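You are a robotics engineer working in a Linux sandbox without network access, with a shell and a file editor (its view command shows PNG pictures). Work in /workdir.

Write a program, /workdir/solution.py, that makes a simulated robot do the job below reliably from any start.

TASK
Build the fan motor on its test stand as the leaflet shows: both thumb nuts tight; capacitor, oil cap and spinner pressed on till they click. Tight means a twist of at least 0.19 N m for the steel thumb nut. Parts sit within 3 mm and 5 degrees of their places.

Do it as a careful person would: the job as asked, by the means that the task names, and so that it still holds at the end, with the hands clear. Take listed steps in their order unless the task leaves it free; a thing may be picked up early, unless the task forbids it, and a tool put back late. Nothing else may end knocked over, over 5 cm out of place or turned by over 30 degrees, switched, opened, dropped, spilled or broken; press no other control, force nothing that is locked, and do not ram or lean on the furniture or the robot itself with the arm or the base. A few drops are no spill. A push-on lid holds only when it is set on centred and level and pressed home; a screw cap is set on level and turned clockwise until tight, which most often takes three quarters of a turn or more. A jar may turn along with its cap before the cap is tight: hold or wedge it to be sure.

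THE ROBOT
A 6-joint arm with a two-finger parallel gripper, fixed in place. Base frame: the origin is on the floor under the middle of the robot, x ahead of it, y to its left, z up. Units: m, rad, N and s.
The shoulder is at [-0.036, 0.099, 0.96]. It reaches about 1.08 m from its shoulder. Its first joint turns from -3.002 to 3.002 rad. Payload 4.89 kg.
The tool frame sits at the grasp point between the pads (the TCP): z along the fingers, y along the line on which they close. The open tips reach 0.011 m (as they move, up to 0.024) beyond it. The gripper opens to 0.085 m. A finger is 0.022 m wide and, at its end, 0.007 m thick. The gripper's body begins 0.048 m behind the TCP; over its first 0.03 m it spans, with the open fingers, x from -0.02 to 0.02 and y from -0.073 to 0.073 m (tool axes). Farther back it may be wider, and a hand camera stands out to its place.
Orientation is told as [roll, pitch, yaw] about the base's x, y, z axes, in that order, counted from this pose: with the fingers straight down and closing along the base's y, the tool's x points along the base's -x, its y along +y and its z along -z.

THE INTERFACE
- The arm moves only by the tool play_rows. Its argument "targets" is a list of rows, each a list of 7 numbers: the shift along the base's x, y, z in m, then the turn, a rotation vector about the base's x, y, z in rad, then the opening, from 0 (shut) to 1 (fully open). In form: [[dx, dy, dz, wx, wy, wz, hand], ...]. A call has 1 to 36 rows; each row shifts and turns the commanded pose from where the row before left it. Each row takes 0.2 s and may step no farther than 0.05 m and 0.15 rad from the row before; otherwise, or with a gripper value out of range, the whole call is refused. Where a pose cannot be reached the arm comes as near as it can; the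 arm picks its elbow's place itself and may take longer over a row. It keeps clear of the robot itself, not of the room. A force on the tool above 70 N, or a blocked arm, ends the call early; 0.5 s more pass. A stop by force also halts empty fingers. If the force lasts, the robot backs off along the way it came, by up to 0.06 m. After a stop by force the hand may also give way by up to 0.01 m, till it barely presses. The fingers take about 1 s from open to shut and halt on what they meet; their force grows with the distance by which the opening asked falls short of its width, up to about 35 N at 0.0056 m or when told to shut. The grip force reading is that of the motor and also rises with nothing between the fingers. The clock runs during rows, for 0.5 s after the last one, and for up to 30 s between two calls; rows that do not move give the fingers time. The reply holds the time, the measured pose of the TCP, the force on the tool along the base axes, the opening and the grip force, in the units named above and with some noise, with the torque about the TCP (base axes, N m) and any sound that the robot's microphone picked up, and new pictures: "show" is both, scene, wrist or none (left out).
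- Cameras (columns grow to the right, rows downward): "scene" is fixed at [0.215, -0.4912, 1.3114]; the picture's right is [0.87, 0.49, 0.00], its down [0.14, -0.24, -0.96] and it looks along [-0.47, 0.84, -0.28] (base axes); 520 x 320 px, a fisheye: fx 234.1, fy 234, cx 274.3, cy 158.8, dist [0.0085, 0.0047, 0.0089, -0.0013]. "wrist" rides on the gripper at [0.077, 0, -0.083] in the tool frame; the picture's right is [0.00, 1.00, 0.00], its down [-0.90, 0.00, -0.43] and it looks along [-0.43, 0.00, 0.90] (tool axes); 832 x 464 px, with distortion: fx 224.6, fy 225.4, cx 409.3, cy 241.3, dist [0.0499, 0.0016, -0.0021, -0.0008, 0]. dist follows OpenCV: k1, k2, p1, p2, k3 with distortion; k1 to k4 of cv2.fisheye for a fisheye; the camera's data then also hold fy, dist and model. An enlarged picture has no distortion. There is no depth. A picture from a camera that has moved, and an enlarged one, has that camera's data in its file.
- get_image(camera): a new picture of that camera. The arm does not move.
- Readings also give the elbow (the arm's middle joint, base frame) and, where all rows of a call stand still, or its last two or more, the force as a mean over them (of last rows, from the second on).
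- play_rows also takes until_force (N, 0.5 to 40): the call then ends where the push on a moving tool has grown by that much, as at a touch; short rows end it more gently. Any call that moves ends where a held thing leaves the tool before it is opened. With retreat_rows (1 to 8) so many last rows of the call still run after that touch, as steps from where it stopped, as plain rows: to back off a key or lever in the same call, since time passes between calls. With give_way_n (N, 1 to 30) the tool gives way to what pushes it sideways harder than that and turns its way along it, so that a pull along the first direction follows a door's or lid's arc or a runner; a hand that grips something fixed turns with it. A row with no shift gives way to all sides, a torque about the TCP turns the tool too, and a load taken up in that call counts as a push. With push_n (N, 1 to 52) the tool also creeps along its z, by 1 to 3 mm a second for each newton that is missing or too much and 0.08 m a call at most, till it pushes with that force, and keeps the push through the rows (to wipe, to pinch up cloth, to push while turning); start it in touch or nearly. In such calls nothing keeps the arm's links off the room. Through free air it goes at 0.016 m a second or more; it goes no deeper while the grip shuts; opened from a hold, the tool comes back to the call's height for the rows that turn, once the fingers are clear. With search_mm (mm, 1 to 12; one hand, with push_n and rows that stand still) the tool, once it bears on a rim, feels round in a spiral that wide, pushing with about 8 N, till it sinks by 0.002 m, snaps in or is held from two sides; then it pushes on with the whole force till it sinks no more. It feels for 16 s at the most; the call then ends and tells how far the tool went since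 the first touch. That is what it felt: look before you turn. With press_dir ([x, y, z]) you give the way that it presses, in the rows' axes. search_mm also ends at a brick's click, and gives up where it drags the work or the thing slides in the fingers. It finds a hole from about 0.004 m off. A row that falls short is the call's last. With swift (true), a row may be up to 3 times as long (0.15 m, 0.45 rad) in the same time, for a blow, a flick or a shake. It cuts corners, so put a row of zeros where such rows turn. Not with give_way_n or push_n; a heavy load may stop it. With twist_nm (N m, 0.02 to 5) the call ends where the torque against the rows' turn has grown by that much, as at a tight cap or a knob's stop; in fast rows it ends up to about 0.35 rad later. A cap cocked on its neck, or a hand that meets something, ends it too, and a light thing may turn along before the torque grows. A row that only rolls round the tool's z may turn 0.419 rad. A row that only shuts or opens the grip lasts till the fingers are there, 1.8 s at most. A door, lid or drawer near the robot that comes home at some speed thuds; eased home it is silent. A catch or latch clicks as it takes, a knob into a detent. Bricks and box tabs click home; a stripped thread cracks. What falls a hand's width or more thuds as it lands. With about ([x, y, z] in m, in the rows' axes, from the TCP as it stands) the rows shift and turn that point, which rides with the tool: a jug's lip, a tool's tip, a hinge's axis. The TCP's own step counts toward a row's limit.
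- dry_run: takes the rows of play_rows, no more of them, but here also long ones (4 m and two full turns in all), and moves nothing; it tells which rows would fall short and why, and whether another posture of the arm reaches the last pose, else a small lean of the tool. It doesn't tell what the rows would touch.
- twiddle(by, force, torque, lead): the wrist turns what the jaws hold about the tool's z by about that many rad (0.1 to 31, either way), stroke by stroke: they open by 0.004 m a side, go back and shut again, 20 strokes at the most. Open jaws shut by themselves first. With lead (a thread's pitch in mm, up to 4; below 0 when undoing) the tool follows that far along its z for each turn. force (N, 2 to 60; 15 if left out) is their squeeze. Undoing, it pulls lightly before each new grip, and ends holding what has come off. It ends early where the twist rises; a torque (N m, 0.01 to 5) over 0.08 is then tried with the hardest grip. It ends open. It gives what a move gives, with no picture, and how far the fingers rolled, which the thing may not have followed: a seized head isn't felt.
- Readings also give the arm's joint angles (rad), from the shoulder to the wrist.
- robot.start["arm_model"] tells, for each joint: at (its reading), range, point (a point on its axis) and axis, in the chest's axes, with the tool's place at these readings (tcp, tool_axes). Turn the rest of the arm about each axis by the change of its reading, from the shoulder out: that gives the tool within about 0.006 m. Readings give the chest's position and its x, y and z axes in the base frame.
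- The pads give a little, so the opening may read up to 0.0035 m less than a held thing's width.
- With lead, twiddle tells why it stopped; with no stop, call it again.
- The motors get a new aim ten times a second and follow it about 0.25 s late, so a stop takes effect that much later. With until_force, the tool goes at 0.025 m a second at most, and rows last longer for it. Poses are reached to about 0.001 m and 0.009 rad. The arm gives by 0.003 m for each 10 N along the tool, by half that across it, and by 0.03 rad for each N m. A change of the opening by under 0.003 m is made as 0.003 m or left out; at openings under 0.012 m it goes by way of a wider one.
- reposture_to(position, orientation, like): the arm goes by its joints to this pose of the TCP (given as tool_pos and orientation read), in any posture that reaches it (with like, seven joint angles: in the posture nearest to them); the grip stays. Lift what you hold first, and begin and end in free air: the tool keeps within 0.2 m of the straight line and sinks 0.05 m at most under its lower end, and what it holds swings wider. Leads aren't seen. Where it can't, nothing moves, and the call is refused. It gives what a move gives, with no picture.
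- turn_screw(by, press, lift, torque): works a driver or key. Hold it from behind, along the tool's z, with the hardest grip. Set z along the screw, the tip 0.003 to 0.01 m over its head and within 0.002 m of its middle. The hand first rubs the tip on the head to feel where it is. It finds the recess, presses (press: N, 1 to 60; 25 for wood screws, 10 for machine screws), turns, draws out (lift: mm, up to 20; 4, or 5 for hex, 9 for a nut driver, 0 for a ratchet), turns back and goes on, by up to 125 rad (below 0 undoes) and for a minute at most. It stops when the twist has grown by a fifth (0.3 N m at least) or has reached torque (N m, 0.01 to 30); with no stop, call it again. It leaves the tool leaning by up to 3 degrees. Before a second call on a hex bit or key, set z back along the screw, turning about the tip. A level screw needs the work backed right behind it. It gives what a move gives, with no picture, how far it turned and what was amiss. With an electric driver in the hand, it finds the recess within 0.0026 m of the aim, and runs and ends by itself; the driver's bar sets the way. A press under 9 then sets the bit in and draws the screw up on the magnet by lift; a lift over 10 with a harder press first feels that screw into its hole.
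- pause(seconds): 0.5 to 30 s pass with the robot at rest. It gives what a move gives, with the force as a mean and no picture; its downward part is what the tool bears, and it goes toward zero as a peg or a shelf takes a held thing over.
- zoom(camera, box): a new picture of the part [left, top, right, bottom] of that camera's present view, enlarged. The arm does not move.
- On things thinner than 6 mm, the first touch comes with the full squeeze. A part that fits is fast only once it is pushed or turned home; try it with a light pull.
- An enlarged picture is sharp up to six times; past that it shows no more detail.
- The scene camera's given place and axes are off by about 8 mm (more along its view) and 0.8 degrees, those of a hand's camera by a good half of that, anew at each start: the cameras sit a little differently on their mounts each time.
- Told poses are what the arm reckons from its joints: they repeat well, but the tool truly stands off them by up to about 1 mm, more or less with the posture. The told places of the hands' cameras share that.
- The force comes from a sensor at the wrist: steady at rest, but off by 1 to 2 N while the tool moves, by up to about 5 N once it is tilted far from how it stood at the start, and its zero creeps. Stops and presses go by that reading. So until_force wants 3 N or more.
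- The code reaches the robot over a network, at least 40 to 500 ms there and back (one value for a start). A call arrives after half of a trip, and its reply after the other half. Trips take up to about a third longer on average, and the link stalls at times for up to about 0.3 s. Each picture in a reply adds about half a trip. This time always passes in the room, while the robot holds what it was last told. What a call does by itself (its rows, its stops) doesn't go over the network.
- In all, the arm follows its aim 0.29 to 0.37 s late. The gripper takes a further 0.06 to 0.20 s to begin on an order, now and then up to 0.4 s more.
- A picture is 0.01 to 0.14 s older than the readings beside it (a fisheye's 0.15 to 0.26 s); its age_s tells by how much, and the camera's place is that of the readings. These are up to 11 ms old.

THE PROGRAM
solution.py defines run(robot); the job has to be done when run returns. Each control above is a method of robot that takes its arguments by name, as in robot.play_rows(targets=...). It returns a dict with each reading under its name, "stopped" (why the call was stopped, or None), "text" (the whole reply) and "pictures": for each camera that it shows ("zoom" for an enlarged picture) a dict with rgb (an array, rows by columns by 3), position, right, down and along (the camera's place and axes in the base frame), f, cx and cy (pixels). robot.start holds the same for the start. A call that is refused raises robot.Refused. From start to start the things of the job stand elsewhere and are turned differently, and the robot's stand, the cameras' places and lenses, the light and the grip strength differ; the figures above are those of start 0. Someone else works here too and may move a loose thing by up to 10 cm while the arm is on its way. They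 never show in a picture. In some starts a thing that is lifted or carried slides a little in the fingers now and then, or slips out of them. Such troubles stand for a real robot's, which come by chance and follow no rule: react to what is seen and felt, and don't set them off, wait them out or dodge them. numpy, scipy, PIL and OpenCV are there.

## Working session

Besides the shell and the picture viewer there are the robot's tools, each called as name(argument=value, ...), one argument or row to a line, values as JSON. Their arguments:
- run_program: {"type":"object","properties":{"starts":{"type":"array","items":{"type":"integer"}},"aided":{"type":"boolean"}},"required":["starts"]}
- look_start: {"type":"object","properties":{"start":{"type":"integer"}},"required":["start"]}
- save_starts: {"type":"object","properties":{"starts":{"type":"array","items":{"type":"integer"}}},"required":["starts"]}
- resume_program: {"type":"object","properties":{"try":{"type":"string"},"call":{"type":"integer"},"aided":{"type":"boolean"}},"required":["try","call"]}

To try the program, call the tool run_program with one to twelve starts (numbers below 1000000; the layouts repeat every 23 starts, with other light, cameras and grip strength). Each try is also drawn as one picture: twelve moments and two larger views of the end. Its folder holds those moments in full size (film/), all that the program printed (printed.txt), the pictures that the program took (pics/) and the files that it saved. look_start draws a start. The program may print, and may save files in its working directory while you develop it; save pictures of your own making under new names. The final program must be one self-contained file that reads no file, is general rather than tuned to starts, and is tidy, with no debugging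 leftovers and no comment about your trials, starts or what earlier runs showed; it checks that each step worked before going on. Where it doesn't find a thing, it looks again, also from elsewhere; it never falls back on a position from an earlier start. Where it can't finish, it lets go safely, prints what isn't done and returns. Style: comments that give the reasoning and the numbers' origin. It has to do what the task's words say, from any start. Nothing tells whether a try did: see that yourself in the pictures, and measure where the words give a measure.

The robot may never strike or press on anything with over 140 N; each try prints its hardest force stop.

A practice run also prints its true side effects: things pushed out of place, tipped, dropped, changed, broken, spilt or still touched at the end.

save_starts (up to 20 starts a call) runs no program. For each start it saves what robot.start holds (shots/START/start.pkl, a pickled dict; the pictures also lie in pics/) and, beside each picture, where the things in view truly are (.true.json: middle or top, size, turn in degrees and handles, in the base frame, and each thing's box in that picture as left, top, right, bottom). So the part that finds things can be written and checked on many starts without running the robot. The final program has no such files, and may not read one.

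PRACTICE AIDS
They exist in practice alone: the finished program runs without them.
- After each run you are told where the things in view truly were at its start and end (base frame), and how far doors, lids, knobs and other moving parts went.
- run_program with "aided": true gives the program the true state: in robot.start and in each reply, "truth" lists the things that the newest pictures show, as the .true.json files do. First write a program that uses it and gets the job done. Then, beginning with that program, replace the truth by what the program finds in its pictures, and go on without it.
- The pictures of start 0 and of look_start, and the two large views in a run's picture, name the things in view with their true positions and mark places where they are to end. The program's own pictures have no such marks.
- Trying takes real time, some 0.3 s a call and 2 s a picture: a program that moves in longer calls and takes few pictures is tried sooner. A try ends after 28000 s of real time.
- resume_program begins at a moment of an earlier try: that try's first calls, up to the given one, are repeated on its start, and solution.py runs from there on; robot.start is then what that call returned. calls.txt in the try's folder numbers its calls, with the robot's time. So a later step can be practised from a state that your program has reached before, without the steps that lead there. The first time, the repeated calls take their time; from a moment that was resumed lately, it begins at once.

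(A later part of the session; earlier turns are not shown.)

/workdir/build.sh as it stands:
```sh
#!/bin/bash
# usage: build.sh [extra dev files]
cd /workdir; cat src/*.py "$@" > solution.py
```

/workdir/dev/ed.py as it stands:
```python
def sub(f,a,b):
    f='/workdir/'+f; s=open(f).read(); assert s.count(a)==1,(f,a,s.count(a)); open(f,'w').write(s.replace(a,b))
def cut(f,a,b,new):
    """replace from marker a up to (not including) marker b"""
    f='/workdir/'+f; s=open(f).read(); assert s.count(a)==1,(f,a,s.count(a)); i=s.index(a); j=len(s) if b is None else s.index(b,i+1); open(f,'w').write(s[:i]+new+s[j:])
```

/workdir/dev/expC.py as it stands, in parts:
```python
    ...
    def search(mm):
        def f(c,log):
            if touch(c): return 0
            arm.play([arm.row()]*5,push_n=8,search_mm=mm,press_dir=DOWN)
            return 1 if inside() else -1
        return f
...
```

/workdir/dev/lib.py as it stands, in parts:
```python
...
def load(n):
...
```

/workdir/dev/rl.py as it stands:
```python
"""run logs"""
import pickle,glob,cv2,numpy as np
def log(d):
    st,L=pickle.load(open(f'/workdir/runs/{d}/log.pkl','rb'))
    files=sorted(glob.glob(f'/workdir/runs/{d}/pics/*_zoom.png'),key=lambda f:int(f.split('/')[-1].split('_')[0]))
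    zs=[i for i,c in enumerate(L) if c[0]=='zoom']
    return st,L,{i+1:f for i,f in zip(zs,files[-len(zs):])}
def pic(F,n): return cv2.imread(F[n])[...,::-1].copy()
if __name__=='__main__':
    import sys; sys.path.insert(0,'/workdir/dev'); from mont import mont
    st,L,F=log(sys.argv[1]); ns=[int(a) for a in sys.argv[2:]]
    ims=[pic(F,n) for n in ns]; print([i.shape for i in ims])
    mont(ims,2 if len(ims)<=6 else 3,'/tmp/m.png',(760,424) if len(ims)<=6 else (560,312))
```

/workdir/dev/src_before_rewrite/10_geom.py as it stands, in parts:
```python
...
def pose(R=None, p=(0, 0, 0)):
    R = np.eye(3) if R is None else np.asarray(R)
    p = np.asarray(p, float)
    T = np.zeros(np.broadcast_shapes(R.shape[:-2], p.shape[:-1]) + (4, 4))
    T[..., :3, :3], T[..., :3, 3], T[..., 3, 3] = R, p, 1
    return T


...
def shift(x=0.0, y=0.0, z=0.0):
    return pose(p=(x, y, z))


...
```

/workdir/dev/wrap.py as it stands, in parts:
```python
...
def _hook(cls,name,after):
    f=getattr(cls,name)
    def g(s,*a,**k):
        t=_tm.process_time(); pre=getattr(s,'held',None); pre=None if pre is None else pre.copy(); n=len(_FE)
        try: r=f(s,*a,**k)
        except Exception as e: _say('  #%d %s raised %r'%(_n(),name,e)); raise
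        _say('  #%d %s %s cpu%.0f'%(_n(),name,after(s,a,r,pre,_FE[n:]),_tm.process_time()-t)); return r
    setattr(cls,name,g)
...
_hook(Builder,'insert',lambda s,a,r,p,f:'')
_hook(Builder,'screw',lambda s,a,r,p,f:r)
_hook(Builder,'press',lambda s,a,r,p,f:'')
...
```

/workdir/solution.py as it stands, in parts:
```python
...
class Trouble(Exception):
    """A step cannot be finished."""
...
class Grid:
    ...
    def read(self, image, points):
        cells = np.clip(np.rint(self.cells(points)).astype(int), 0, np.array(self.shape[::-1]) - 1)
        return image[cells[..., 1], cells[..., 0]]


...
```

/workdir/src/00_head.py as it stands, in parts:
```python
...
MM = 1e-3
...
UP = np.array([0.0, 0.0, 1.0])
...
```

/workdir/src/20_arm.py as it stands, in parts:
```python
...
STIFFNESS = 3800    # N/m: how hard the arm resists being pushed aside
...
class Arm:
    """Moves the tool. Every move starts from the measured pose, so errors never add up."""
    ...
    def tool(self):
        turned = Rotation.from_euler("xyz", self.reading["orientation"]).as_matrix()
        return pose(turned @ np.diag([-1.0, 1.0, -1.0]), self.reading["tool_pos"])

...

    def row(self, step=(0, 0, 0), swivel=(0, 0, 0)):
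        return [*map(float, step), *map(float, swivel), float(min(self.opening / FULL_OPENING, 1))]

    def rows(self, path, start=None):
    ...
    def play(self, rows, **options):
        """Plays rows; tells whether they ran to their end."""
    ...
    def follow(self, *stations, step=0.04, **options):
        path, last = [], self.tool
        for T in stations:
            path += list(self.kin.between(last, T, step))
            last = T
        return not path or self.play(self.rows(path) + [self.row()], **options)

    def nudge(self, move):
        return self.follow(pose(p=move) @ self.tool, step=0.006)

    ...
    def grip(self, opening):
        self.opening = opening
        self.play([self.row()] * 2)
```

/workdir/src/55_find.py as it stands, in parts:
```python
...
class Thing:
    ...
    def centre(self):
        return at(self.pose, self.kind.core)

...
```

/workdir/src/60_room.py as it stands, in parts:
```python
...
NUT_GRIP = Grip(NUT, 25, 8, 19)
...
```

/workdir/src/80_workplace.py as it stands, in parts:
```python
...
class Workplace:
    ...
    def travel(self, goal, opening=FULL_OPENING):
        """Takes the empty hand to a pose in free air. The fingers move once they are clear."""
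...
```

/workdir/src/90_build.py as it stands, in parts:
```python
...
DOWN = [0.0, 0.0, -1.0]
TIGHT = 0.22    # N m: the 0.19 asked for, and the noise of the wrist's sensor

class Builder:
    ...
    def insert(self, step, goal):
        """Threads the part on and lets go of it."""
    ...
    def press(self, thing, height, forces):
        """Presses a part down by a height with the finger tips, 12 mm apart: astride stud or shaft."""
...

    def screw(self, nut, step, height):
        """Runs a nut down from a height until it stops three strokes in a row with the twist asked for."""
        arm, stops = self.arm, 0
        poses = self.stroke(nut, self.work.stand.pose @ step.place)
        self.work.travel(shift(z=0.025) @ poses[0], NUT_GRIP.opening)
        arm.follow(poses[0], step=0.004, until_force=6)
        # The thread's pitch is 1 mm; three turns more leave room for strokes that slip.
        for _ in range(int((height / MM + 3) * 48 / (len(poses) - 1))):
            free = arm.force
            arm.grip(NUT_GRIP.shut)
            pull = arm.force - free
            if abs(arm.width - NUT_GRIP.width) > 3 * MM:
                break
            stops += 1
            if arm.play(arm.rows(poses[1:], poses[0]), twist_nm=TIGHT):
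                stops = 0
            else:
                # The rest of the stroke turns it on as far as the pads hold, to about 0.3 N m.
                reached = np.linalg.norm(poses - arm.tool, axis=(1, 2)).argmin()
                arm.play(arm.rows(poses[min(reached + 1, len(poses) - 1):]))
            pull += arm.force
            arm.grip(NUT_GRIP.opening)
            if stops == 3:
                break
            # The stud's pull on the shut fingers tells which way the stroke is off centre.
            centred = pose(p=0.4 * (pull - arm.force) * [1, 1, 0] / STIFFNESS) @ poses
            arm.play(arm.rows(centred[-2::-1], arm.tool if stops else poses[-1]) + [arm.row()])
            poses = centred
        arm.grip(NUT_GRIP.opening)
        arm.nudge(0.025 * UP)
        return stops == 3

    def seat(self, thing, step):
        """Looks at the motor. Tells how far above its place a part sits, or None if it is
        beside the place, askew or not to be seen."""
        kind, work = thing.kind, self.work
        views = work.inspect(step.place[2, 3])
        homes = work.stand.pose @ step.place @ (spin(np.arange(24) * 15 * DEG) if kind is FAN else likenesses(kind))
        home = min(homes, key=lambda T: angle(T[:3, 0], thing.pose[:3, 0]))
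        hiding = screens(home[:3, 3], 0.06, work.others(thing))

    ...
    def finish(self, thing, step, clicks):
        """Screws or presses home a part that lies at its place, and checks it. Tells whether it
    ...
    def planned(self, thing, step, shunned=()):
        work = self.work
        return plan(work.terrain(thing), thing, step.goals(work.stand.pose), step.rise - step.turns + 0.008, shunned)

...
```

```bash
cd /workdir; python3 - <<'EOF'
import sys; sys.path.insert(0,'dev')
from ed import *
sub('src/20_arm.py','''    def row(self, step''','''    def load(self, point):
        """The force on the tool, and the torque on it about a point."""
        return np.array([self.force, self.reading["wrist_torque"] + np.cross(self.tool[:3, 3] - point, self.force)])

    def row(self, step''')
cut('src/90_build.py','    def screw(self, nut, step, height):','    def seat(self','''    def screw(self, nut, step, height):
        """Runs a nut down from a height; tells whether it has twice borne the twist asked for.

        The wrist's zero shifts by 0.1 N m as a leaning hand swings round, so the twist is read at
        rest: as what the torque falls by when the fingers open at the end of a stroke.
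        """
        arm, home = self.arm, self.work.stand.pose @ step.place
        poses, stiff, proofs = self.stroke(nut, home), 0, 0
        self.work.travel(shift(z=0.025) @ poses[0], NUT_GRIP.opening)
        arm.follow(poses[0], step=0.004, until_force=6)
        # The thread's pitch is 1 mm; three turns more leave room for strokes that slip.
        for _ in range(int((height / MM + 3) * 48 / (len(poses) - 1))):
            free = arm.force
            arm.grip(NUT_GRIP.shut)
            pull = arm.force - free
            if abs(arm.width - NUT_GRIP.width) > 3 * MM:
                break
            # On a tight nut the pads slip over the rim's corners, which limits the twist. It peaks
            # once for each flat, so from then on the strokes end at changing places.
            stroke = poses[:len(poses) - stiff % 4]
            went = arm.play(arm.rows(stroke[1:], stroke[0]))
            loaded = arm.load(home[:3, 3])
            arm.grip(NUT_GRIP.opening)
            force, torque = loaded - arm.load(home[:3, 3])
            stiff += TIGHT / 3 < torque[2] < TIGHT or 0 < stiff and torque[2] < TIGHT
            proofs += torque[2] >= TIGHT
            if proofs == 2 or not went:
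                break
            # The stud's pull on the shut fingers tells which way the stroke is off centre.
            poses = pose(p=0.4 * (pull + force) * [1, 1, 0] / STIFFNESS) @ poses
            arm.play(arm.rows(poses[len(stroke) - 2::-1], stroke[-1]) + [arm.row()])
        arm.grip(NUT_GRIP.opening)
        arm.nudge(0.025 * UP)
        return proofs == 2

''')
sub('src/90_build.py','''            stiff += TIGHT / 3 < torque[2] < TIGHT or 0 < stiff and torque[2] < TIGHT
            proofs += torque[2] >= TIGHT
''','''            if torque[2] >= TIGHT:
                proofs += 1
            elif stiff or proofs or torque[2] > TIGHT / 3:
                stiff += 1
''')
sub('src/90_build.py','''TIGHT = 0.22    # N m: the 0.19 asked for, and the noise of the wrist's sensor''','''TIGHT = 0.21    # N m: the 0.19 asked for, and the noise of the wrist's sensor''')
sub('dev/wrap.py','''_hook(Builder,'screw',lambda s,a,r,p,f:r)''','''_LD=[]; _ld=Arm.load
def _ld2(s,p): r=_ld(s,p); _LD.append(r); return r
Arm.load=_ld2
def _tw():
    t=' '.join('%d'%round(100*(a-b)[1,2]) for a,b in zip(_LD[::2],_LD[1::2])); _LD.clear(); return t
_hook(Builder,'screw',lambda s,a,r,p,f:'%s twists %s'%(r,_tw()))''')
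EOF
grep -n "def finish" -A24 src/90_build.py
```

```text
199:    def finish(self, thing, step, clicks):
200-        """Screws or presses home a part that lies at its place, and checks it. Tells whether it
201-        is home; if not, it has to be taken anew. clicks is their count before the step."""
202-        tight = False
203-        for tries in range(3):
204-            height, clicked = self.seat(thing, step), step.clicks and self.arm.clicks > clicks
205-            if height is None or height > step.turns + 0.02:
206-                break
207-            if step.turns:
208-                if tight and height < 1.2 * MM:
209-                    return True
210-                tight = self.screw(thing, step, max(height, 0))
211-            elif abs(height) < (2 if clicked or not step.clicks else 1.2 * (tries == 2)) * MM:
212-                return True
213-            elif step.clicks or not step.kind.folds and tries == 0:
214-                self.press(thing, max(height, 0), (12, 30, 40) if step.clicks else (6,))
215-            else:
216-                break
217-        if tight or clicked:
218-            raise Trouble(f"the {step.kind.name} is fast, but not seen at its place")
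219-        return False
220-
221-    def planned(self, thing, step, shunned=()):
222-        work = self.work
223-        return plan(work.terrain(thing), thing, step.goals(work.stand.pose), step.rise - step.turns + 0.008, shunned)
```

```bash
cd /workdir; python3 - <<'EOF'
import sys; sys.path.insert(0,'dev')
from ed import *
cut('src/90_build.py','    def finish(self, thing, step, clicks):','    def planned(self','''    def finish(self, thing, step, clicks):
        """Screws or presses home a part that lies at its place, and checks it. Tells whether it
        is home; if not, it has to be taken anew. clicks is their count before the step."""
        fast = False
        for tries in range(4):
            height = self.seat(thing, step)
            fast = fast or step.clicks and self.arm.clicks > clicks
            if height is None or height > step.turns + 0.02:
                break
            # Heights are seen to about 1 mm.
            if abs(height) < 2 * MM and (fast or not (step.turns or step.clicks)):
                return True
            if tries == 3 and abs(height) < 1.2 * MM:
                print(f"the {step.kind.name} is at its place, but nothing has shown that it is fast")
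                return True
            if step.turns and tries < 3:
                fast = self.screw(thing, step, max(height, 0))
            elif step.clicks and tries < 3:
                self.press(thing, max(height, 0), (12, 30, 40))
            elif not step.kind.folds and tries == 0:
                self.press(thing, max(height, 0), (6,))
            else:
                break
        if fast:
            raise Trouble(f"the {step.kind.name} is fast, but not seen at its place")
        return False

''')
EOF
./build.sh dev/wrap.py; python3 -c "import ast;ast.parse(open('solution.py').read())"
```

```text
(no output)
```

run_program(
  starts=[2,19,6,7,8],
  aided=true,
)

```text
start 2: the program ran to its end; ended at 2438 s after 1136 calls; force stops 0; side effects: none; picture: runs/025_start2/film.png
truly, at the start (base frame, m): motor test stand middle [0.615, 0.516, 0.812], turned -138.0 degrees; rubber mount middle [0.412, 0.751, 0.776], turned -71.0 degrees; rubber mount middle [0.361, 0.675, 0.776], turned -135.0 degrees; red rear bracket middle [0.457, 0.537, 0.772], turned 41.0 degrees; sleeve bearing middle [0.363, 0.612, 0.776], turned 165.0 degrees; felt ring middle [0.343, 0.753, 0.778], turned -45.0 degrees; sleeve bearing middle [0.537, 0.626, 0.767], turned -65.0 degrees; felt ring middle [0.385, 0.711, 0.778], turned -45.0 degrees; wound stator middle [0.497, 0.689, 0.785], turned -147.0 degrees; cage rotor middle [0.853, 0.415, 0.788], turned 48.0 degrees; yellow spacer middle [0.747, 0.616, 0.765], turned 123.0 degrees; silver front bracket middle [0.473, 0.828, 0.782], turned -40.0 degrees; teal fan blade middle [0.885, 0.361, 0.784], turned -42.0 degrees; steel thumb nut middle [0.681, 0.404, 0.778], turned 37.0 degrees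; steel thumb nut middle [0.7, 0.303, 0.778], turned -41.0 degrees; black oil cap middle [0.815, 0.261, 0.777], turned 20.0 degrees
truly, at the end (base frame, m): motor test stand middle [0.615, 0.516, 0.812], turned -138.0 degrees; rubber mount middle [0.589, 0.492, 0.781], turned -114.0 degrees; red rear bracket middle [0.615, 0.516, 0.8], turned 42.0 degrees; wound stator middle [0.615, 0.516, 0.821], turned -138.0 degrees; cage rotor middle [0.615, 0.516, 0.85], turned -85.0 degrees; silver front bracket middle [0.615, 0.516, 0.843], turned 42.0 degrees; teal fan blade middle [0.615, 0.516, 0.886], turned -48.0 degrees; steel thumb nut middle [0.642, 0.54, 0.86], turned -58.0 degrees; black oil cap middle [0.615, 0.516, 0.859], turned 42.0 degrees; cream spinner middle [0.615, 0.516, 0.911], turned -114.0 degrees; blue run capacitor middle [0.541, 0.502, 0.794], turned -138.0 degrees; rotor board middle [0.792, 0.362, 0.775], turned -41.0 degrees
capacitor fitted
the rubber mount is not where it was; trying again
rubber mount fitted
rubber mount fitted
red bracket fitted
bearing fitted
felt ring fitted
stator fitted
rotor fitted
spacer fitted
silver bracket: it slipped out of the fingers; trying again
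silver bracket fitted
thumb nut fitted
thumb nut fitted
bearing fitted
felt ring fitted
oil cap fitted
fan blade fitted
spinner fitted

start 19: the program ran to its end; ended at 1892 s after 953 calls; force stops 0; side effects: none; picture: runs/025_start19/film.png
truly, at the start (base frame, m): motor test stand middle [0.584, 0.667, 0.812], turned 53.0 degrees; rubber mount middle [0.228, 0.76, 0.776], turned -60.0 degrees; rubber mount middle [0.269, 0.735, 0.776], turned -45.0 degrees; red rear bracket middle [0.462, 0.734, 0.781], turned -18.0 degrees; sleeve bearing middle [0.552, 0.786, 0.767], turned 1.0 degrees; felt ring middle [0.272, 0.824, 0.778], turned -45.0 degrees; sleeve bearing middle [0.395, 0.63, 0.767], turned -170.0 degrees; felt ring middle [0.315, 0.781, 0.778], turned -45.0 degrees; wound stator middle [0.385, 0.824, 0.785], turned 149.0 degrees; cage rotor middle [0.655, 0.517, 0.829], turned -159.0 degrees; silver front bracket middle [0.396, 0.947, 0.773], turned 126.0 degrees; teal fan blade middle [0.859, 0.44, 0.783], turned -14.0 degrees; steel thumb nut middle [0.543, 0.483, 0.769], turned 121.0 degrees; steel thumb nut middle [0.655, 0.395, 0.778], turned 124.0 degrees; black oil cap middle [0.673, 0.328, 0.777], turned -46.0 degrees; cream spinner middle [0.831, 0.276, 0.771], turned 73.0 degrees
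truly, at the end (base frame, m): motor test stand middle [0.584, 0.667, 0.812], turned 53.0 degrees; rubber mount middle [0.562, 0.638, 0.781], turned -112.0 degrees; red rear bracket middle [0.584, 0.667, 0.8], turned 53.0 degrees; wound stator middle [0.585, 0.667, 0.821], turned 53.0 degrees; cage rotor middle [0.584, 0.667, 0.85], turned -156.0 degrees; silver front bracket middle [0.584, 0.667, 0.843], turned 52.0 degrees; teal fan blade middle [0.584, 0.667, 0.885], turned -38.0 degrees; steel thumb nut middle [0.606, 0.696, 0.86], turned 129.0 degrees; black oil cap middle [0.584, 0.667, 0.859], turned -20.0 degrees; cream spinner middle [0.584, 0.667, 0.911], turned -8.0 degrees; blue run capacitor middle [0.655, 0.694, 0.794], turned -46.0 degrees; rotor board middle [0.722, 0.423, 0.775], turned -46.0 degrees
capacitor fitted
rubber mount fitted
rubber mount fitted
red bracket fitted
bearing fitted
felt ring fitted
stator fitted
rotor fitted
spacer fitted
silver bracket fitted
thumb nut fitted
thumb nut fitted
bearing fitted
felt ring fitted
oil cap fitted
fan blade fitted
spinner fitted

start 6: the program ran to its end; ended at 2107 s after 1021 calls; force stops 0; side effects: none; picture: runs/025_start6/film.png
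truly, at the start (base frame, m): motor test stand middle [0.524, 0.575, 0.812], turned -137.0 degrees; rubber mount middle [0.259, 0.616, 0.776], turned 125.0 degrees; rubber mount middle [0.198, 0.665, 0.776], turned -45.0 degrees; red rear bracket middle [0.355, 0.635, 0.785], turned 84.0 degrees; sleeve bearing middle [0.314, 0.687, 0.776], turned 57.0 degrees; felt ring middle [0.201, 0.753, 0.778], turned -45.0 degrees; sleeve bearing middle [0.305, 0.54, 0.767], turned 100.0 degrees; felt ring middle [0.244, 0.711, 0.778], turned -45.0 degrees; wound stator middle [0.426, 0.728, 0.785], turned 153.0 degrees; cage rotor middle [0.561, 0.548, 0.778], turned -146.0 degrees; yellow spacer middle [0.546, 0.456, 0.766], turned 46.0 degrees; silver front bracket middle [0.275, 0.792, 0.782], turned -45.0 degrees; teal fan blade middle [0.764, 0.416, 0.783], turned -156.0 degrees; steel thumb nut middle [0.487, 0.388, 0.77], turned 79.0 degrees; steel thumb nut middle [0.574, 0.28, 0.778], turned 144.0 degrees; black oil cap middle [0.601, 0.208, 0.775], turned 79.0 degrees
truly, at the end (base frame, m): motor test stand middle [0.524, 0.575, 0.812], turned -137.0 degrees; rubber mount middle [0.497, 0.551, 0.781], turned -12.0 degrees; red rear bracket middle [0.524, 0.575, 0.8], turned 43.0 degrees; wound stator middle [0.524, 0.575, 0.821], turned -137.0 degrees; cage rotor middle [0.524, 0.575, 0.85], turned -107.0 degrees; silver front bracket middle [0.524, 0.575, 0.843], turned -137.0 degrees; teal fan blade middle [0.524, 0.575, 0.885], turned -137.0 degrees; steel thumb nut middle [0.55, 0.6, 0.86], turned 105.0 degrees; black oil cap middle [0.524, 0.575, 0.859], turned 70.0 degrees; cream spinner middle [0.524, 0.575, 0.911], turned -17.0 degrees; blue run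 capacitor middle [0.449, 0.561, 0.794], turned -42.0 degrees; rotor board middle [0.65, 0.361, 0.775], turned -45.0 degrees; stator board middle [0.29, 0.714, 0.769], turned -45.0 degrees
capacitor fitted
rubber mount fitted
rubber mount fitted
red bracket fitted
bearing: it slipped out of the fingers; trying again
bearing fitted
felt ring fitted
stator fitted
rotor fitted
spacer fitted
silver bracket fitted
thumb nut: it slipped out of the fingers; trying again
thumb nut fitted
thumb nut fitted
bearing fitted
felt ring fitted
oil cap fitted
fan blade fitted
spinner fitted

start 7: the program ran to its end; ended at 2039 s after 1011 calls; force stops 0; side effects: none; picture: runs/025_start7/film.png
truly, at the start (base frame, m): motor test stand middle [0.452, 0.684, 0.812], turned 13.0 degrees; rubber mount middle [0.156, 0.849, 0.776], turned -45.0 degrees; rubber mount middle [0.39, 0.931, 0.776], turned -139.0 degrees; red rear bracket middle [0.308, 0.788, 0.788], turned -45.0 degrees; sleeve bearing middle [0.257, 0.738, 0.776], turned 141.0 degrees; felt ring middle [0.202, 0.894, 0.778], turned -45.0 degrees; sleeve bearing middle [0.283, 0.721, 0.776], turned -45.0 degrees; felt ring middle [0.244, 0.852, 0.778], turned -45.0 degrees; wound stator middle [0.374, 0.838, 0.785], turned 161.0 degrees; cage rotor middle [0.666, 0.673, 0.829], turned -11.0 degrees; yellow spacer middle [0.619, 0.57, 0.774], turned 39.0 degrees; silver front bracket middle [0.28, 0.976, 0.782], turned -88.0 degrees; teal fan blade middle [0.817, 0.475, 0.781], turned -73.0 degrees; steel thumb nut middle [0.522, 0.57, 0.773], turned 45.0 degrees; steel thumb nut middle [0.684, 0.361, 0.778], turned -46.0 degrees; black oil cap middle [0.563, 0.45, 0.777], turned 120.0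 degrees
truly, at the end (base frame, m): motor test stand middle [0.452, 0.684, 0.812], turned 13.0 degrees; red rear bracket middle [0.451, 0.684, 0.8], turned -167.0 degrees; wound stator middle [0.452, 0.684, 0.821], turned -167.0 degrees; silver front bracket middle [0.451, 0.684, 0.843], turned -167.0 degrees; teal fan blade middle [0.452, 0.683, 0.885], turned 14.0 degrees; steel thumb nut middle [0.487, 0.692, 0.86], turned 62.0 degrees; steel thumb nut middle [0.417, 0.675, 0.86], turned -101.0 degrees; black oil cap middle [0.451, 0.684, 0.859], turned 81.0 degrees; cream spinner middle [0.451, 0.683, 0.911], turned 147.0 degrees; blue run capacitor middle [0.523, 0.66, 0.794], turned 21.0 degrees; rotor board middle [0.651, 0.502, 0.775], turned -45.0 degrees
capacitor fitted
rubber mount fitted
rubber mount fitted
red bracket fitted
bearing fitted
felt ring fitted
stator fitted
rotor fitted
spacer fitted
silver bracket fitted
thumb nut fitted
thumb nut fitted
bearing fitted
felt ring: it slipped out of the fingers; trying again
felt ring fitted
oil cap fitted
fan blade fitted
spinner fitted

start 8: the program ran to its end; ended at 2543 s after 1044 calls; force stops 0; side effects: none; picture: runs/025_start8/film.png
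truly, at the start (base frame, m): motor test stand middle [0.612, 0.554, 0.812], turned -43.0 degrees; rubber mount middle [0.283, 0.708, 0.776], turned 83.0 degrees; rubber mount middle [0.343, 0.678, 0.776], turned -180.0 degrees; red rear bracket middle [0.46, 0.557, 0.78], turned 129.0 degrees; sleeve bearing middle [0.477, 0.786, 0.776], turned 98.0 degrees; felt ring middle [0.343, 0.753, 0.778], turned -45.0 degrees; sleeve bearing middle [0.529, 0.822, 0.768], turned 136.0 degrees; felt ring middle [0.385, 0.711, 0.778], turned -45.0 degrees; wound stator middle [0.515, 0.69, 0.785], turned -43.0 degrees; cage rotor middle [0.73, 0.433, 0.82], turned 43.0 degrees; yellow spacer middle [0.705, 0.626, 0.765], turned 98.0 degrees; silver front bracket middle [0.42, 0.765, 0.782], turned 132.0 degrees; teal fan blade middle [0.87, 0.285, 0.783], turned 48.0 degrees; steel thumb nut middle [0.561, 0.437, 0.769], turned 29.0 degrees; steel thumb nut middle [0.757, 0.329, 0.778], turned 59.0 degrees; black oil cap middle [0.75, 0.224, 0.777], turned -84.0 degrees
truly, at the end (base frame, m): motor test stand middle [0.612, 0.554, 0.812], turned -43.0 degrees; red rear bracket middle [0.612, 0.554, 0.8], turned -43.0 degrees; wound stator middle [0.612, 0.554, 0.821], turned 136.0 degrees; cage rotor middle [0.611, 0.554, 0.85], turned 53.0 degrees; silver front bracket middle [0.612, 0.554, 0.843], turned -44.0 degrees; teal fan blade middle [0.611, 0.554, 0.885], turned 46.0 degrees; steel thumb nut middle [0.638, 0.529, 0.86], turned -61.0 degrees; steel thumb nut middle [0.586, 0.578, 0.86], turned -25.0 degrees; black oil cap middle [0.612, 0.554, 0.859], turned -104.0 degrees; cream spinner middle [0.611, 0.554, 0.911], turned -78.0 degrees; blue run capacitor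 middle [0.631, 0.481, 0.794], turned -160.0 degrees; stator board middle [0.431, 0.714, 0.769], turned -45.0 degrees
capacitor fitted
the rubber mount is not where it was; trying again
rubber mount fitted
rubber mount fitted
red bracket fitted
bearing fitted
felt ring fitted
stator fitted
rotor fitted
spacer fitted
silver bracket fitted
thumb nut fitted
thumb nut fitted
bearing fitted
felt ring fitted
oil cap fitted
fan blade fitted
spinner fitted
```

```bash
cd /workdir; grep -h "screw\|stroke" runs/025*/trace.txt | cut -c1-150; for n in 2 19 6 7 8; do echo $n $(grep "take c" runs/025_start$n/trace.txt | grep -o "ff[0-9]*" | sort | uniq -c | sort -rn | head -1); done; grep -h " seat " runs/025*/trace.txt | sed 's/  */ /g; s/ cpu.*//' | awk '{print}' | grep -v "thumb nut [45]" | python3 -c "
import sys,re,collections
D=collections.defaultdict(list)
for l in sys.stdin:
    m=re.search(r'seat (.*?) (None|-?[\d.]+) s([\d.]+) \[ ?(\S+) (\S+) (\S+) ?\] tilt([\d.]+)',l)
    D[m[1]+str(round(float(m[6])/30))].append('%s/s%s/t%s'%(m[2],m[3][2:],m[7]))
for k,v in D.items(): print(k,*v)"
```

```text
  #476 stroke 90 deg, lean 25 cpu1
  #589 screw True twists 0 0 4 2 4 3 4 1 3 3 5 3 2 7 1 3 5 -1 7 1 3 2 6 4 19 28 21 cpu1
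  #627 stroke 90 deg, lean 0 cpu0
  #736 screw True twists 3 1 2 3 2 1 3 3 2 3 2 3 6 3 4 2 3 3 2 2 4 3 4 9 24 25 cpu1
  #660 stroke 90 deg, lean 18 cpu1
  #769 screw True twists 1 2 3 2 -2 4 1 2 2 5 3 2 2 3 2 2 -2 3 3 5 2 3 2 9 22 28 cpu1
  #808 stroke 90 deg, lean 25 cpu0
  #921 screw True twists 0 4 2 2 1 2 4 1 1 3 2 0 4 1 2 2 2 -1 1 0 2 4 2 11 13 30 29 cpu1
  #579 stroke 90 deg, lean 18 cpu1
  #688 screw True twists 1 2 2 1 2 1 1 2 3 1 1 2 1 0 5 2 1 0 6 2 2 -1 1 4 38 34 cpu1
  #724 stroke 90 deg, lean 25 cpu1
  #841 screw True twists 2 3 2 2 1 2 0 2 2 1 4 0 1 -3 1 2 -3 -3 1 2 -1 -1 3 7 15 21 38 37 cpu1
  #486 stroke 120 deg, lean 25 cpu0
  #596 screw False twists 1 5 4 0 4 4 2 -1 -1 1 -3 -3 -1 -4 -1 3 -1 -4 -3 -8 -4 1 2 1 1 10 cpu1
  #603 stroke 90 deg, lean 25 cpu1
  #616 screw True twists 27 28 cpu1
  #655 stroke 90 deg, lean 12 cpu1
  #768 screw True twists 3 1 0 0 4 2 2 1 2 3 -2 1 -1 0 -1 0 -1 1 -2 -1 1 0 1 6 17 28 24 cpu1
  #514 stroke 90 deg, lean 25 cpu1
  #627 screw True twists 1 3 2 4 1 1 4 0 2 -1 -1 5 4 2 2 3 4 0 1 1 4 3 1 8 17 32 22 cpu1
  #666 stroke 90 deg, lean 18 cpu1
  #807 screw True twists 2 1 2 4 2 1 4 4 2 2 3 1 3 1 2 1 4 3 5 2 2 1 2 10 14 25 20 9 17 18 9 12 18 27 cpu1
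2 15 ff38
19 10 ff28
6 14 ff44
7 12 ff33
8 10 ff22
capacitor0 0.7/s80/t0.3 0.4/s79/t0.5 0.4/s76/t0.5 0.5/s85/t0.5 0.3/s78/t0.9
rubber mount0 0.1/s82/t0.5 0.5/s83/t1.0 -0.0/s89/t0.9 0.1/s82/t0.4 -0.0/s83/t1.1 0.3/s77/t0.8 0.4/s89/t0.5 0.2/s90/t0.4 0.1/s82/t1.0 -0.1/s87/t0.8
red bracket1 -0.2/s75/t0.2 -0.2/s71/t0.2 0.1/s70/t0.1 0.1/s80/t0.3 0.0/s73/t0.3
bearing1 0.4/s93/t0.3 0.1/s91/t0.8 0.3/s87/t0.7 0.3/s94/t0.4 0.7/s92/t0.3
felt ring1 0.3/s92/t0.8 0.3/s89/t0.9 0.2/s89/t1.3 0.2/s92/t0.4 0.2/s92/t1.0
stator1 -0.4/s59/t0.1 -0.4/s55/t0.1 -0.2/s60/t0.1 -0.1/s58/t0.1
rotor1 0.1/s46/t0.6 -0.7/s50/t0.4 -0.9/s50/t0.0 0.7/s54/t0.8 -0.2/s46/t0.9
spacer2 0.1/s77/t0.5 -0.1/s72/t1.2 0.1/s78/t0.7 0.5/s84/t0.6 -0.2/s80/t0.6
silver bracket2 -0.2/s66/t1.1 -0.0/s70/t1.2 0.0/s67/t0.9 -0.0/s69/t0.2 -0.1/s69/t0.2
thumb nut3 -0.5/s75/t0.5 -0.5/s71/t0.4 -0.6/s73/t0.6 6.0/s70/t0.5 -0.7/s63/t0.8 -0.7/s66/t0.9 -0.6/s62/t0.5 -0.5/s67/t0.3 -0.5/s63/t0.4 -0.7/s73/t0.4 -0.6/s65/t0.7 -0.5/s83/t0.9
bearing3 -1.2/s76/t0.2 -0.8/s71/t0.4 -0.5/s74/t1.3 -0.6/s80/t0.9 -0.7/s73/t0.7
felt ring3 -0.6/s79/t0.9 -0.0/s79/t0.5 -0.2/s78/t0.8 -0.1/s75/t0.8 -0.5/s77/t1.0
oil cap3 0.1/s79/t0.6 0.4/s80/t0.6 0.1/s76/t0.6 0.4/s75/t0.1 0.1/s85/t0.5
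fan blade4 0.1/s63/t0.2 0.2/s67/t0.3 0.5/s63/t0.3 0.7/s68/t0.2 0.8/s57/t0.3
spinner5 -0.7/s87/t0.3 -0.6/s82/t0.3 -0.4/s85/t0.6 -0.4/s89/t0.2 -0.2/s81/t0.4
stator3 39.3/s62/t0.0
stator2 0.0/s56/t0.2
```

View /workdir/runs/025_start6/film.png

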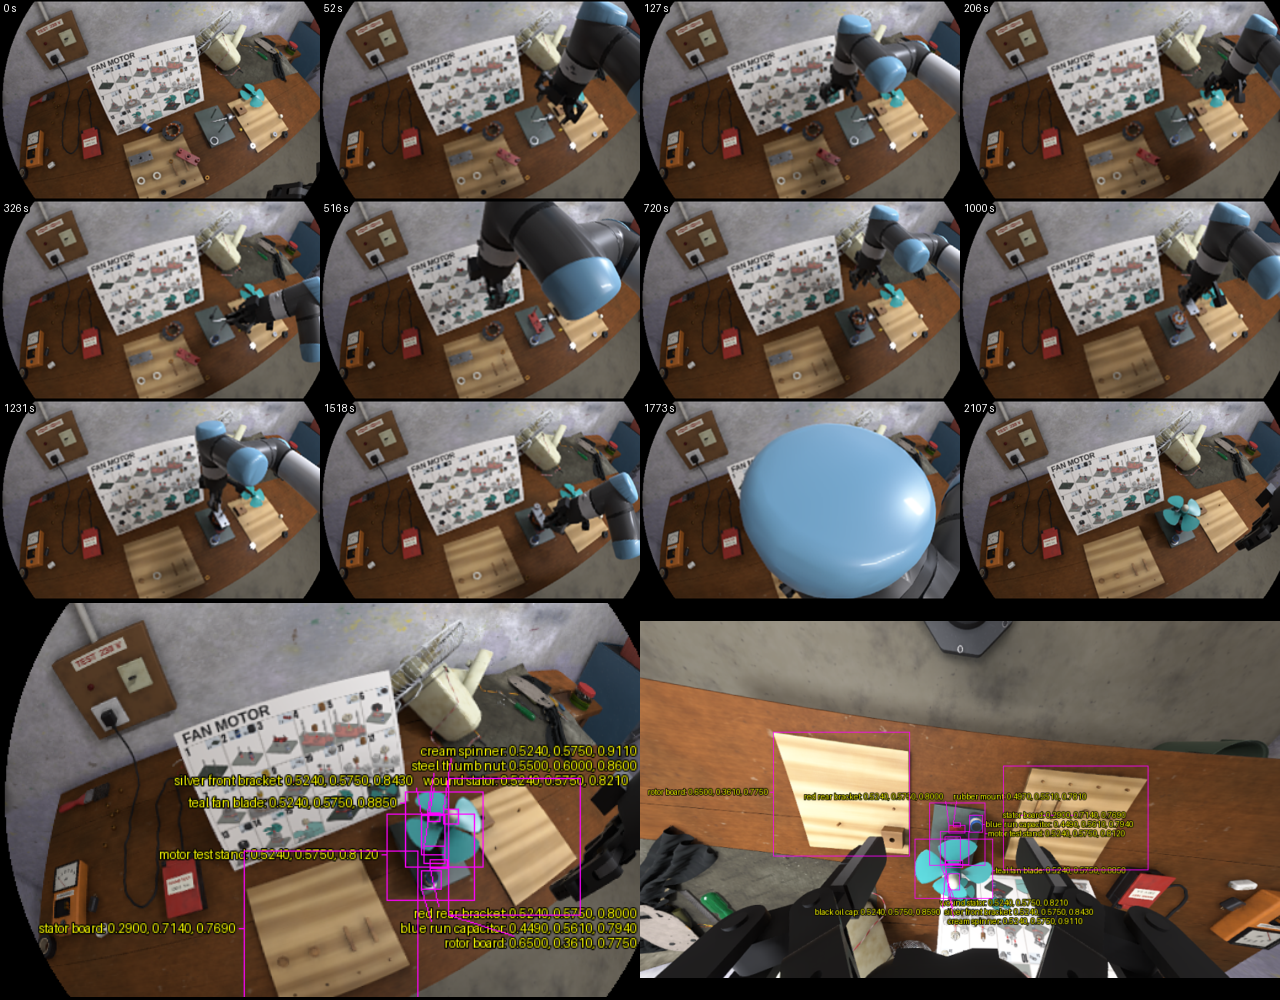

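```bash
cd /workdir; grep -l "seat stator 39" runs/025*/trace.txt; d=$(grep -l "seat stator 39" runs/025*/trace.txt | cut -d/ -f2); ./tr.sh $d 6 6; echo; ./tr.sh 025_start2 1 1 | head -12; ./tr.sh 025_start8 1 1 | head -12;  ./tr.sh 025_start2 9 9
```

```text
runs/025_start2/trace.txt
STEP 6 stator at call 345
 #351 confirm stator True s0.58 [496.89 689.77 769.21] tilt0.0 yaw33.0 |[0.1 -0.8 -0.2] tilt 0 (est 0)
 #358 hold still- s0.54/0.54 moved [0.13 0.03 -0.07] [0. -0.17 -0.1] |[0. -0.7 -0.2] tilt 0 (est 0)
 #359 take c0.1 w58.0/58.1 ff38 phi0 pick0 place0 goal [-0. -0. 45.] tilt0.0 yaw180.0 last look s0.56
 #363 hold still0.21 s0.21/0.54 moved [0.14 0.04 5.61] [0.04 -0.42 0.01] |[-0.4 -0.1 -0.] tilt 0 (est 0)
 #368 t772 u3.5 [-0.03 0.46 84.21] F [0.6 -0.2 -3.2] Tz0.00 w58.1 T4
 #369 t774 push_=1 [-0.21 -0.4 84.41] F [0.3 -0.2 -4.3] Tz0.00 w58.1 
 #386 t806 push_=1 [-0.81 -0.79 84.81] F [5.2 -2.5 -4.3] Tz0.18 w58.1  (x18)
 #388 t809 u3.5 [-0.89 -0.73 84.21] F [0.6 -0.9 -4.3] Tz0.01 w58.1 T4
 #389 t810 push_=1 [-0.96 -0.73 84.41] F [1.6 -2.8 -4.4] Tz0.06 w58.1 
 #399 t829 push_=1 [-1.03 -0.44 84.51] F [-2. -7.3 -4.6] Tz0.02 w58.1  (x11)
 #401 t832 u3.5 [-1.11 -0.67 84.31] F [0.5 -0.9 -4.1] Tz0.01 w58.1 T5
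 #402 t834 push_=1 [-1.04 -0.6 84.31] F [-1.4 -4.4 -3.7] Tz0.03 w58.1 
 #407 t844 push_=1 [-0.7 0.26 85.01] F [-3.3 -5.5 -3.1] Tz-0.01 w58.1  (x6)
 #409 t846 u3.5 [-1.12 -0.38 84.41] F [0.7 0.1 -3.5] Tz0.00 w58.1 T6
 #410 t848 push_=1 [-1.09 -0.46 84.51] F [-1.9 -2.5 -3.4] Tz0.00 w58.1 
 #415 t858 push_=1 [-1. 0.53 85.01] F [-4. -5.1 -3.2] Tz0.04 w58.1  (x6)
 #417 t860 u3.5 [-1.14 -0.1 84.31] F [0.9 0.6 -3.6] Tz-0.03 w58.1 T5
 #435 seat stator 39.3 s0.62 [-0.68 0.15 84.34] tilt0.0 yaw179.6 |[0.2 -0.5 -0.7] tilt 0 (est 0) cpu20
 #441 confirm stator True s0.59 [615.97 516.41 844.69] tilt0.0 yaw41.9 |[0. -0.4 -0.7] tilt 0 (est 0)
 #448 hold still- s0.54/0.54 moved [0.22 0.06 0.16] [0.03 -0.13 -0.01] |[0.5 -0.7 -0.5] tilt 0 (est 0)
 #449 take c0.1 w58.0/58.1 ff37 phi0 pick0 place0 goal [0. 0. 45.] tilt0.0 yaw180.0 last look s0.59
 #468 seat stator 0.0 s0.56 [0.6 0.25 45.04] tilt0.2 yaw-179.8 |[0. 0.3 -0.4] tilt 0 (est 0)
 #468 fit DONE stator t967 mem491 cpu25

STEP 1 rubber mount at call 118
 #124 confirm rubber mount True s0.94 [411.49 751.51 768.83] tilt0.0 yaw-0.6 |[0.5 -0.5 0.2] tilt 0 (est 0)
 #128 take raised Mishap('the rubber mount is not where it was')
 #135 confirm rubber mount False s0.94 [411.49 751.51 768.83] tilt0.0 yaw-0.6 |[50.5 35.5 0.2] tilt 0 (est 0)
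 #153 confirm rubber mount True s0.91 [462.16 787.2 769.17] tilt0.0 yaw-2.1 |[-0.1 -0.2 -0.2] tilt 0 (est 0)
 #153 seek rubber mount
 #160 hold still- s0.65/0.65 moved [-0.45 0.12 -0.11] [-0.35 0.12 -0.2] |[-0.5 -0.9 -0.5] tilt 1 (est 0)
 #161 take c7.5 w18.0/16.0 ff13 phi32 pick32 place32 goal [-36. -0. 13.5] tilt0.0 yaw-75.0 last look s0.80
 #168 t346 u3.5 [-36.24 0.22 103.24] F [-0.6 0.5 -0.2] Tz-0.02 w16.0 T10
 #170 t351 u3.5 [-36.17 0.35 90.84] F [-0.4 0.3 0.8] Tz-0.06 w17.1 T4
 #171 t353 push_=3.4 [-36.07 0.37 90.87] F [-1. -0.2 4.1] Tz-0.04 w17.1 
 #175 t361 push_=3.4 [-35.06 0.08 85.1] F [-1.9 4.5 0.9] Tz-0.06 w17.1  (x5)
STEP 1 rubber mount at call 122
 #128 confirm rubber mount True s0.91 [343.68 677.72 769.05] tilt0.0 yaw0.0 |[-0.6 0.3 -0.] tilt 0 (est 0)
 #132 take raised Mishap('the rubber mount is not where it was')
 #139 confirm rubber mount False s0.91 [343.68 677.72 769.05] tilt0.0 yaw0.0 |[53.4 -37.7 -0.] tilt 0 (est 0)
 #156 confirm rubber mount True s0.93 [397.46 639.95 768.71] tilt0.0 yaw-14.0 |[-0.4 0. 0.3] tilt 0 (est 0)
 #156 seek rubber mount
 #163 hold still- s0.66/0.66 moved [-0.27 0.11 -0.05] [0.09 -0.06 0.09] |[-1.1 -1. 0.1] tilt 0 (est 0)
 #164 take c7.3 w18.0/16.8 ff9 phi40 pick40 place40 goal [-36. 0. 13.5] tilt0.0 yaw15.0 last look s0.90
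 #169 fit_stand v1 s0.68 [1.27 0.06 -0.01] tilt0.0 yaw0.1
 #173 t405 u3.5 [-35.3 0.33 90.95] F [2.2 0.6 1.6] Tz-0.08 w17.5 T4
 #174 t407 push_=4.9 [-35.38 0.37 90.86] F [0.7 -2.9 4.9] Tz-0.11 w17.5 
 #176 t412 push_=4.9 [-35.08 0.8 88.36] F [1.9 -3.4 2.9] Tz-0.05 w17.5  (x3)
STEP 9 silver bracket at call 558
 #564 confirm silver bracket True s0.67 [472.87 828.3 769.53] tilt0.0 yaw140.2 |[0.1 -0.3 -1.] tilt 0 (est 0)
 #571 hold still- s0.55/0.55 moved [-0.23 0.01 0.13] [0.19 -0.41 -0.04] |[0.7 -0. 0.2] tilt 0 (est 0)
 #572 take c2.4 w36.0/36.1 ff37 phi18 pick18 place18 goal [0. -0. 69.5] tilt0.0 yaw180.0 last look s0.63
 #573 t1207 [-84.85 -319.21 153.06] F [0.6 0.1 1.2] Tz-0.01 w0.0 stopped in row 5: the held thing left the tool; the commanded pose is 
 #575 insert raised Mishap('silver bracket: it slipped out of the fingers')
 #582 confirm silver bracket False s0.67 [463.55 809.4 913.37] tilt0.3 yaw140.2 |[7.4 12.7 -144.9] tilt 0 (est 0)
 #599 confirm silver bracket True s0.62 [470.45 822.39 769.36] tilt0.0 yaw140.3 |[0.6 -0.4 -0.9] tilt 0 (est 0)
 #599 seek silver bracket cpu15
 #606 hold still- s0.68/0.68 moved [0.23 0.11 0.36] [0.03 0.11 -0.05] |[0.4 -0.8 0.7] tilt 0 (est 0)
 #607 take c2.3 w36.0/36.1 ff38 phi18 pick18 place18 goal [0. -0. 69.5] tilt0.0 yaw180.0 last look s0.71
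 #628 fit_rotor tip [-0. -1.08 148.79] s0.45 |[0.2 -0.4 0.9] tilt 0 (est 1)
 #628 seat silver bracket -0.0 s0.70 [0.32 -0.37 69.48] tilt1.2 yaw-179.9 |[0. -0.9 -0.3] tilt 0 (est 1)
 #628 fit DONE silver bracket t1337 mem518 cpu29
```

```bash
cd /workdir/dev; python3 - <<'EOF'
import rl,numpy as np
np.set_printoptions(precision=4,suppress=True,linewidth=200)
st,L,F=rl.log('025_start2')
for n in list(range(357,392))+list(range(450,462)):
    nm,kw,r=L[n-1]
    if nm=='zoom': continue
    rows=np.array(kw['targets']); print(n,len(rows),{k:v for k,v in kw.items() if k not in('targets','press_dir')},np.array(r['tool_pos']),np.array(r['force']),np.array(r['wrist_torque']),(r['stopped'] or '')[:50])
print(L[370][2]['text'])
EOF
```

```text
357 2 {} [0.4973 0.6898 0.7962] [1.5 0.5 1. ] [-0.05  0.09 -0.01] 
359 8 {'until_force': 15} [0.4971 0.6897 0.8255] [ 0.   0.1 -4.5] [-0.04  0.   -0.04] 
360 5 {} [0.4971 0.6901 0.9113] [ 0.2  0.2 -5. ] [-0.07  0.05 -0.02] 
361 9 {} [0.6159 0.516  0.911 ] [ 0.2  0.5 -4.7] [-0.11  0.02 -0.02] 
362 2 {} [0.6149 0.5164 0.8966] [ 0.2 -0.1 -3.9] [-0.01  0.02 -0.01] 
365 2 {'until_force': 4} [0.6156 0.5169 0.8977] [ 0.2  0.1 -4.2] [-0.05  0.03 -0.01] 
366 3 {'until_force': 4} [0.6154 0.516  0.8937] [ 0.1 -0.1 -4.2] [-0.01  0.01  0.01] 
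367 22 {'until_force': 3.5} [0.616  0.5159 0.8771] [ 0.1 -0.6 -2. ] [0.02 0.01 0.01] 
368 36 {'until_force': 3.5} [0.616  0.516  0.8771] [ 0.6 -0.2 -3.2] [0.   0.02 0.  ] stopped in row 4: the force on the tool changed by
369 5 {'push_n': 1.0} [0.6156 0.5168 0.8773] [ 0.3 -0.2 -4.3] [-0.01  0.05  0.  ] 
370 5 {'push_n': 1.0} [0.6157 0.5155 0.8778] [-1.4  1.9 -4.8] [0.   0.05 0.08] 
371 5 {'push_n': 1.0} [0.6163 0.517  0.8774] [-0.1 -0.5 -4.6] [-0.12  0.08 -0.02] 
372 5 {'push_n': 1.0} [0.6149 0.5164 0.877 ] [ 2.   0.3 -3.9] [ 0.01 -0.01  0.01] 
373 5 {'push_n': 1.0} [0.6157 0.5154 0.8772] [-1.5  2.1 -2.3] [0.03 0.02 0.09] 
374 5 {'push_n': 1.0} [0.6168 0.5166 0.877 ] [-1.8 -1.  -4.2] [-0.05  0.12  0.03] 
375 5 {'push_n': 1.0} [0.6157 0.5172 0.8778] [ 2.5 -1.4 -4.8] [-0.05 -0.01  0.07] 
376 5 {'push_n': 1.0} [0.615  0.5163 0.8776] [ 3.4  0.8 -4.4] [-0.07  0.    0.06] 
377 5 {'push_n': 1.0} [0.6157 0.5155 0.8771] [-0.7  2.2 -3.5] [0.02 0.06 0.06] 
378 5 {'push_n': 1.0} [0.6165 0.5163 0.8773] [-2.1  1.7 -3.9] [-0.05  0.13  0.08] 
379 5 {'push_n': 1.0} [0.6166 0.5167 0.8774] [-1.4 -3.2 -3.3] [-0.09  0.08 -0.03] 
380 5 {'push_n': 1.0} [0.6157 0.5173 0.8781] [ 2.8 -1.7 -4.3] [-0.04 -0.02  0.09] 
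381 5 {'push_n': 1.0} [0.6147 0.5164 0.8782] [ 3.1  0.6 -3.4] [-0.02  0.05  0.05] 
382 5 {'push_n': 1.0} [0.6155 0.5154 0.878 ] [ 1.8  4.  -3.6] [-0.03  0.02  0.  ] 
383 5 {'push_n': 1.0} [0.6162 0.5159 0.8777] [-3.2  2.7 -3.2] [-0.04  0.09  0.15] 
384 5 {'push_n': 1.0} [0.6169 0.5165 0.8778] [-3.2 -0.4 -3.3] [-0.05  0.14  0.1 ] 
385 5 {'push_n': 1.0} [0.616  0.5175 0.8775] [-0.4 -3.1 -3.7] [-0.1   0.08  0.01] 
386 5 {'push_n': 1.0} [0.6156 0.5176 0.8777] [ 5.2 -2.5 -4.3] [-0.09 -0.01  0.18] 
387 1 {} [0.6158 0.5174 0.8777] [ 1.3 -1.1 -4.5] [-0.07  0.04  0.04] 
388 36 {'until_force': 3.5} [0.6158 0.5176 0.8771] [ 0.6 -0.9 -4.3] [0.01 0.   0.01] stopped in row 4: the force on the tool changed by
389 5 {'push_n': 1.0} [0.6158 0.5177 0.8773] [ 1.6 -2.8 -4.4] [-0.01  0.05  0.06] 
390 5 {'push_n': 1.0} [0.6154 0.5171 0.8772] [ 0.7 -0.4 -4.1] [-0.05  0.05  0.01] 
391 5 {'push_n': 1.0} [0.6159 0.5174 0.8774] [-1.5 -3.8 -3.8] [-0.08  0.03 -0.01] 
450 2 {} [0.6157 0.5168 0.917 ] [ 0.8  0.5 -4.3] [-0.11  0.12 -0.02] 
451 2 {} [0.6155 0.5154 0.9164] [ 0.3  0.5 -4.2] [-0.12  0.04 -0.02] 
452 2 {} [0.6153 0.5166 0.8964] [ 0.5  0.2 -3.9] [-0.05  0.08 -0.01] 
455 4 {'until_force': 4} [0.6154 0.5166 0.8921] [ 0.6  0.  -4.1] [-0.05  0.1   0.01] 
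456 3 {'until_force': 4} [0.6161 0.5157 0.8885] [ 0.4  0.3 -3.9] [-0.07  0.08  0.  ] 
457 22 {'until_force': 3.5} [0.6151 0.5158 0.8706] [ 0.3  0.4 -3.8] [-0.1   0.05 -0.01] 
458 36 {'until_force': 3.5} [0.6151 0.5164 0.8423] [ 0.1  0.2 -3.5] [-0.09  0.01  0.  ] 
459 14 {'until_force': 3.5} [0.6154 0.516  0.8318] [ 0.6  0.5 -0.4] [-0.08  0.    0.  ] 
460 1 {'until_force': 3.5} [0.6154 0.516  0.8318] [ 0.  -0.2  1. ] [-0.03 -0.05  0.  ] 
461 2 {} [0.6153 0.516  0.8319] [0.5 0.2 1.6] [-0.06  0.07  0.  ] 
clock: 777.6
tool_pos: [0.6163, 0.517, 0.8774]
orientation: [0.002, 0.008, 0.726]
force: [-0.1, -0.5, -4.6]
wrist_torque: [-0.12, 0.08, -0.02]
width: 0.0581
finger_force: 37.5
joint angles: [0.571, 0.745, 0.0, 1.223, 1.96, 1.569, -0.155]
elbow: [0.2989, 0.162, 1.2719]
joints allow a turn about the tool's z of: [3.142, -2.793]
chest position: [0.0001, 0.0001, 0.9601]
chest axes: [[1.0, 0.0, -0.0001], [0.0, 1.0, -0.0001], [0.0001, 0.0001, 1.0]]
```

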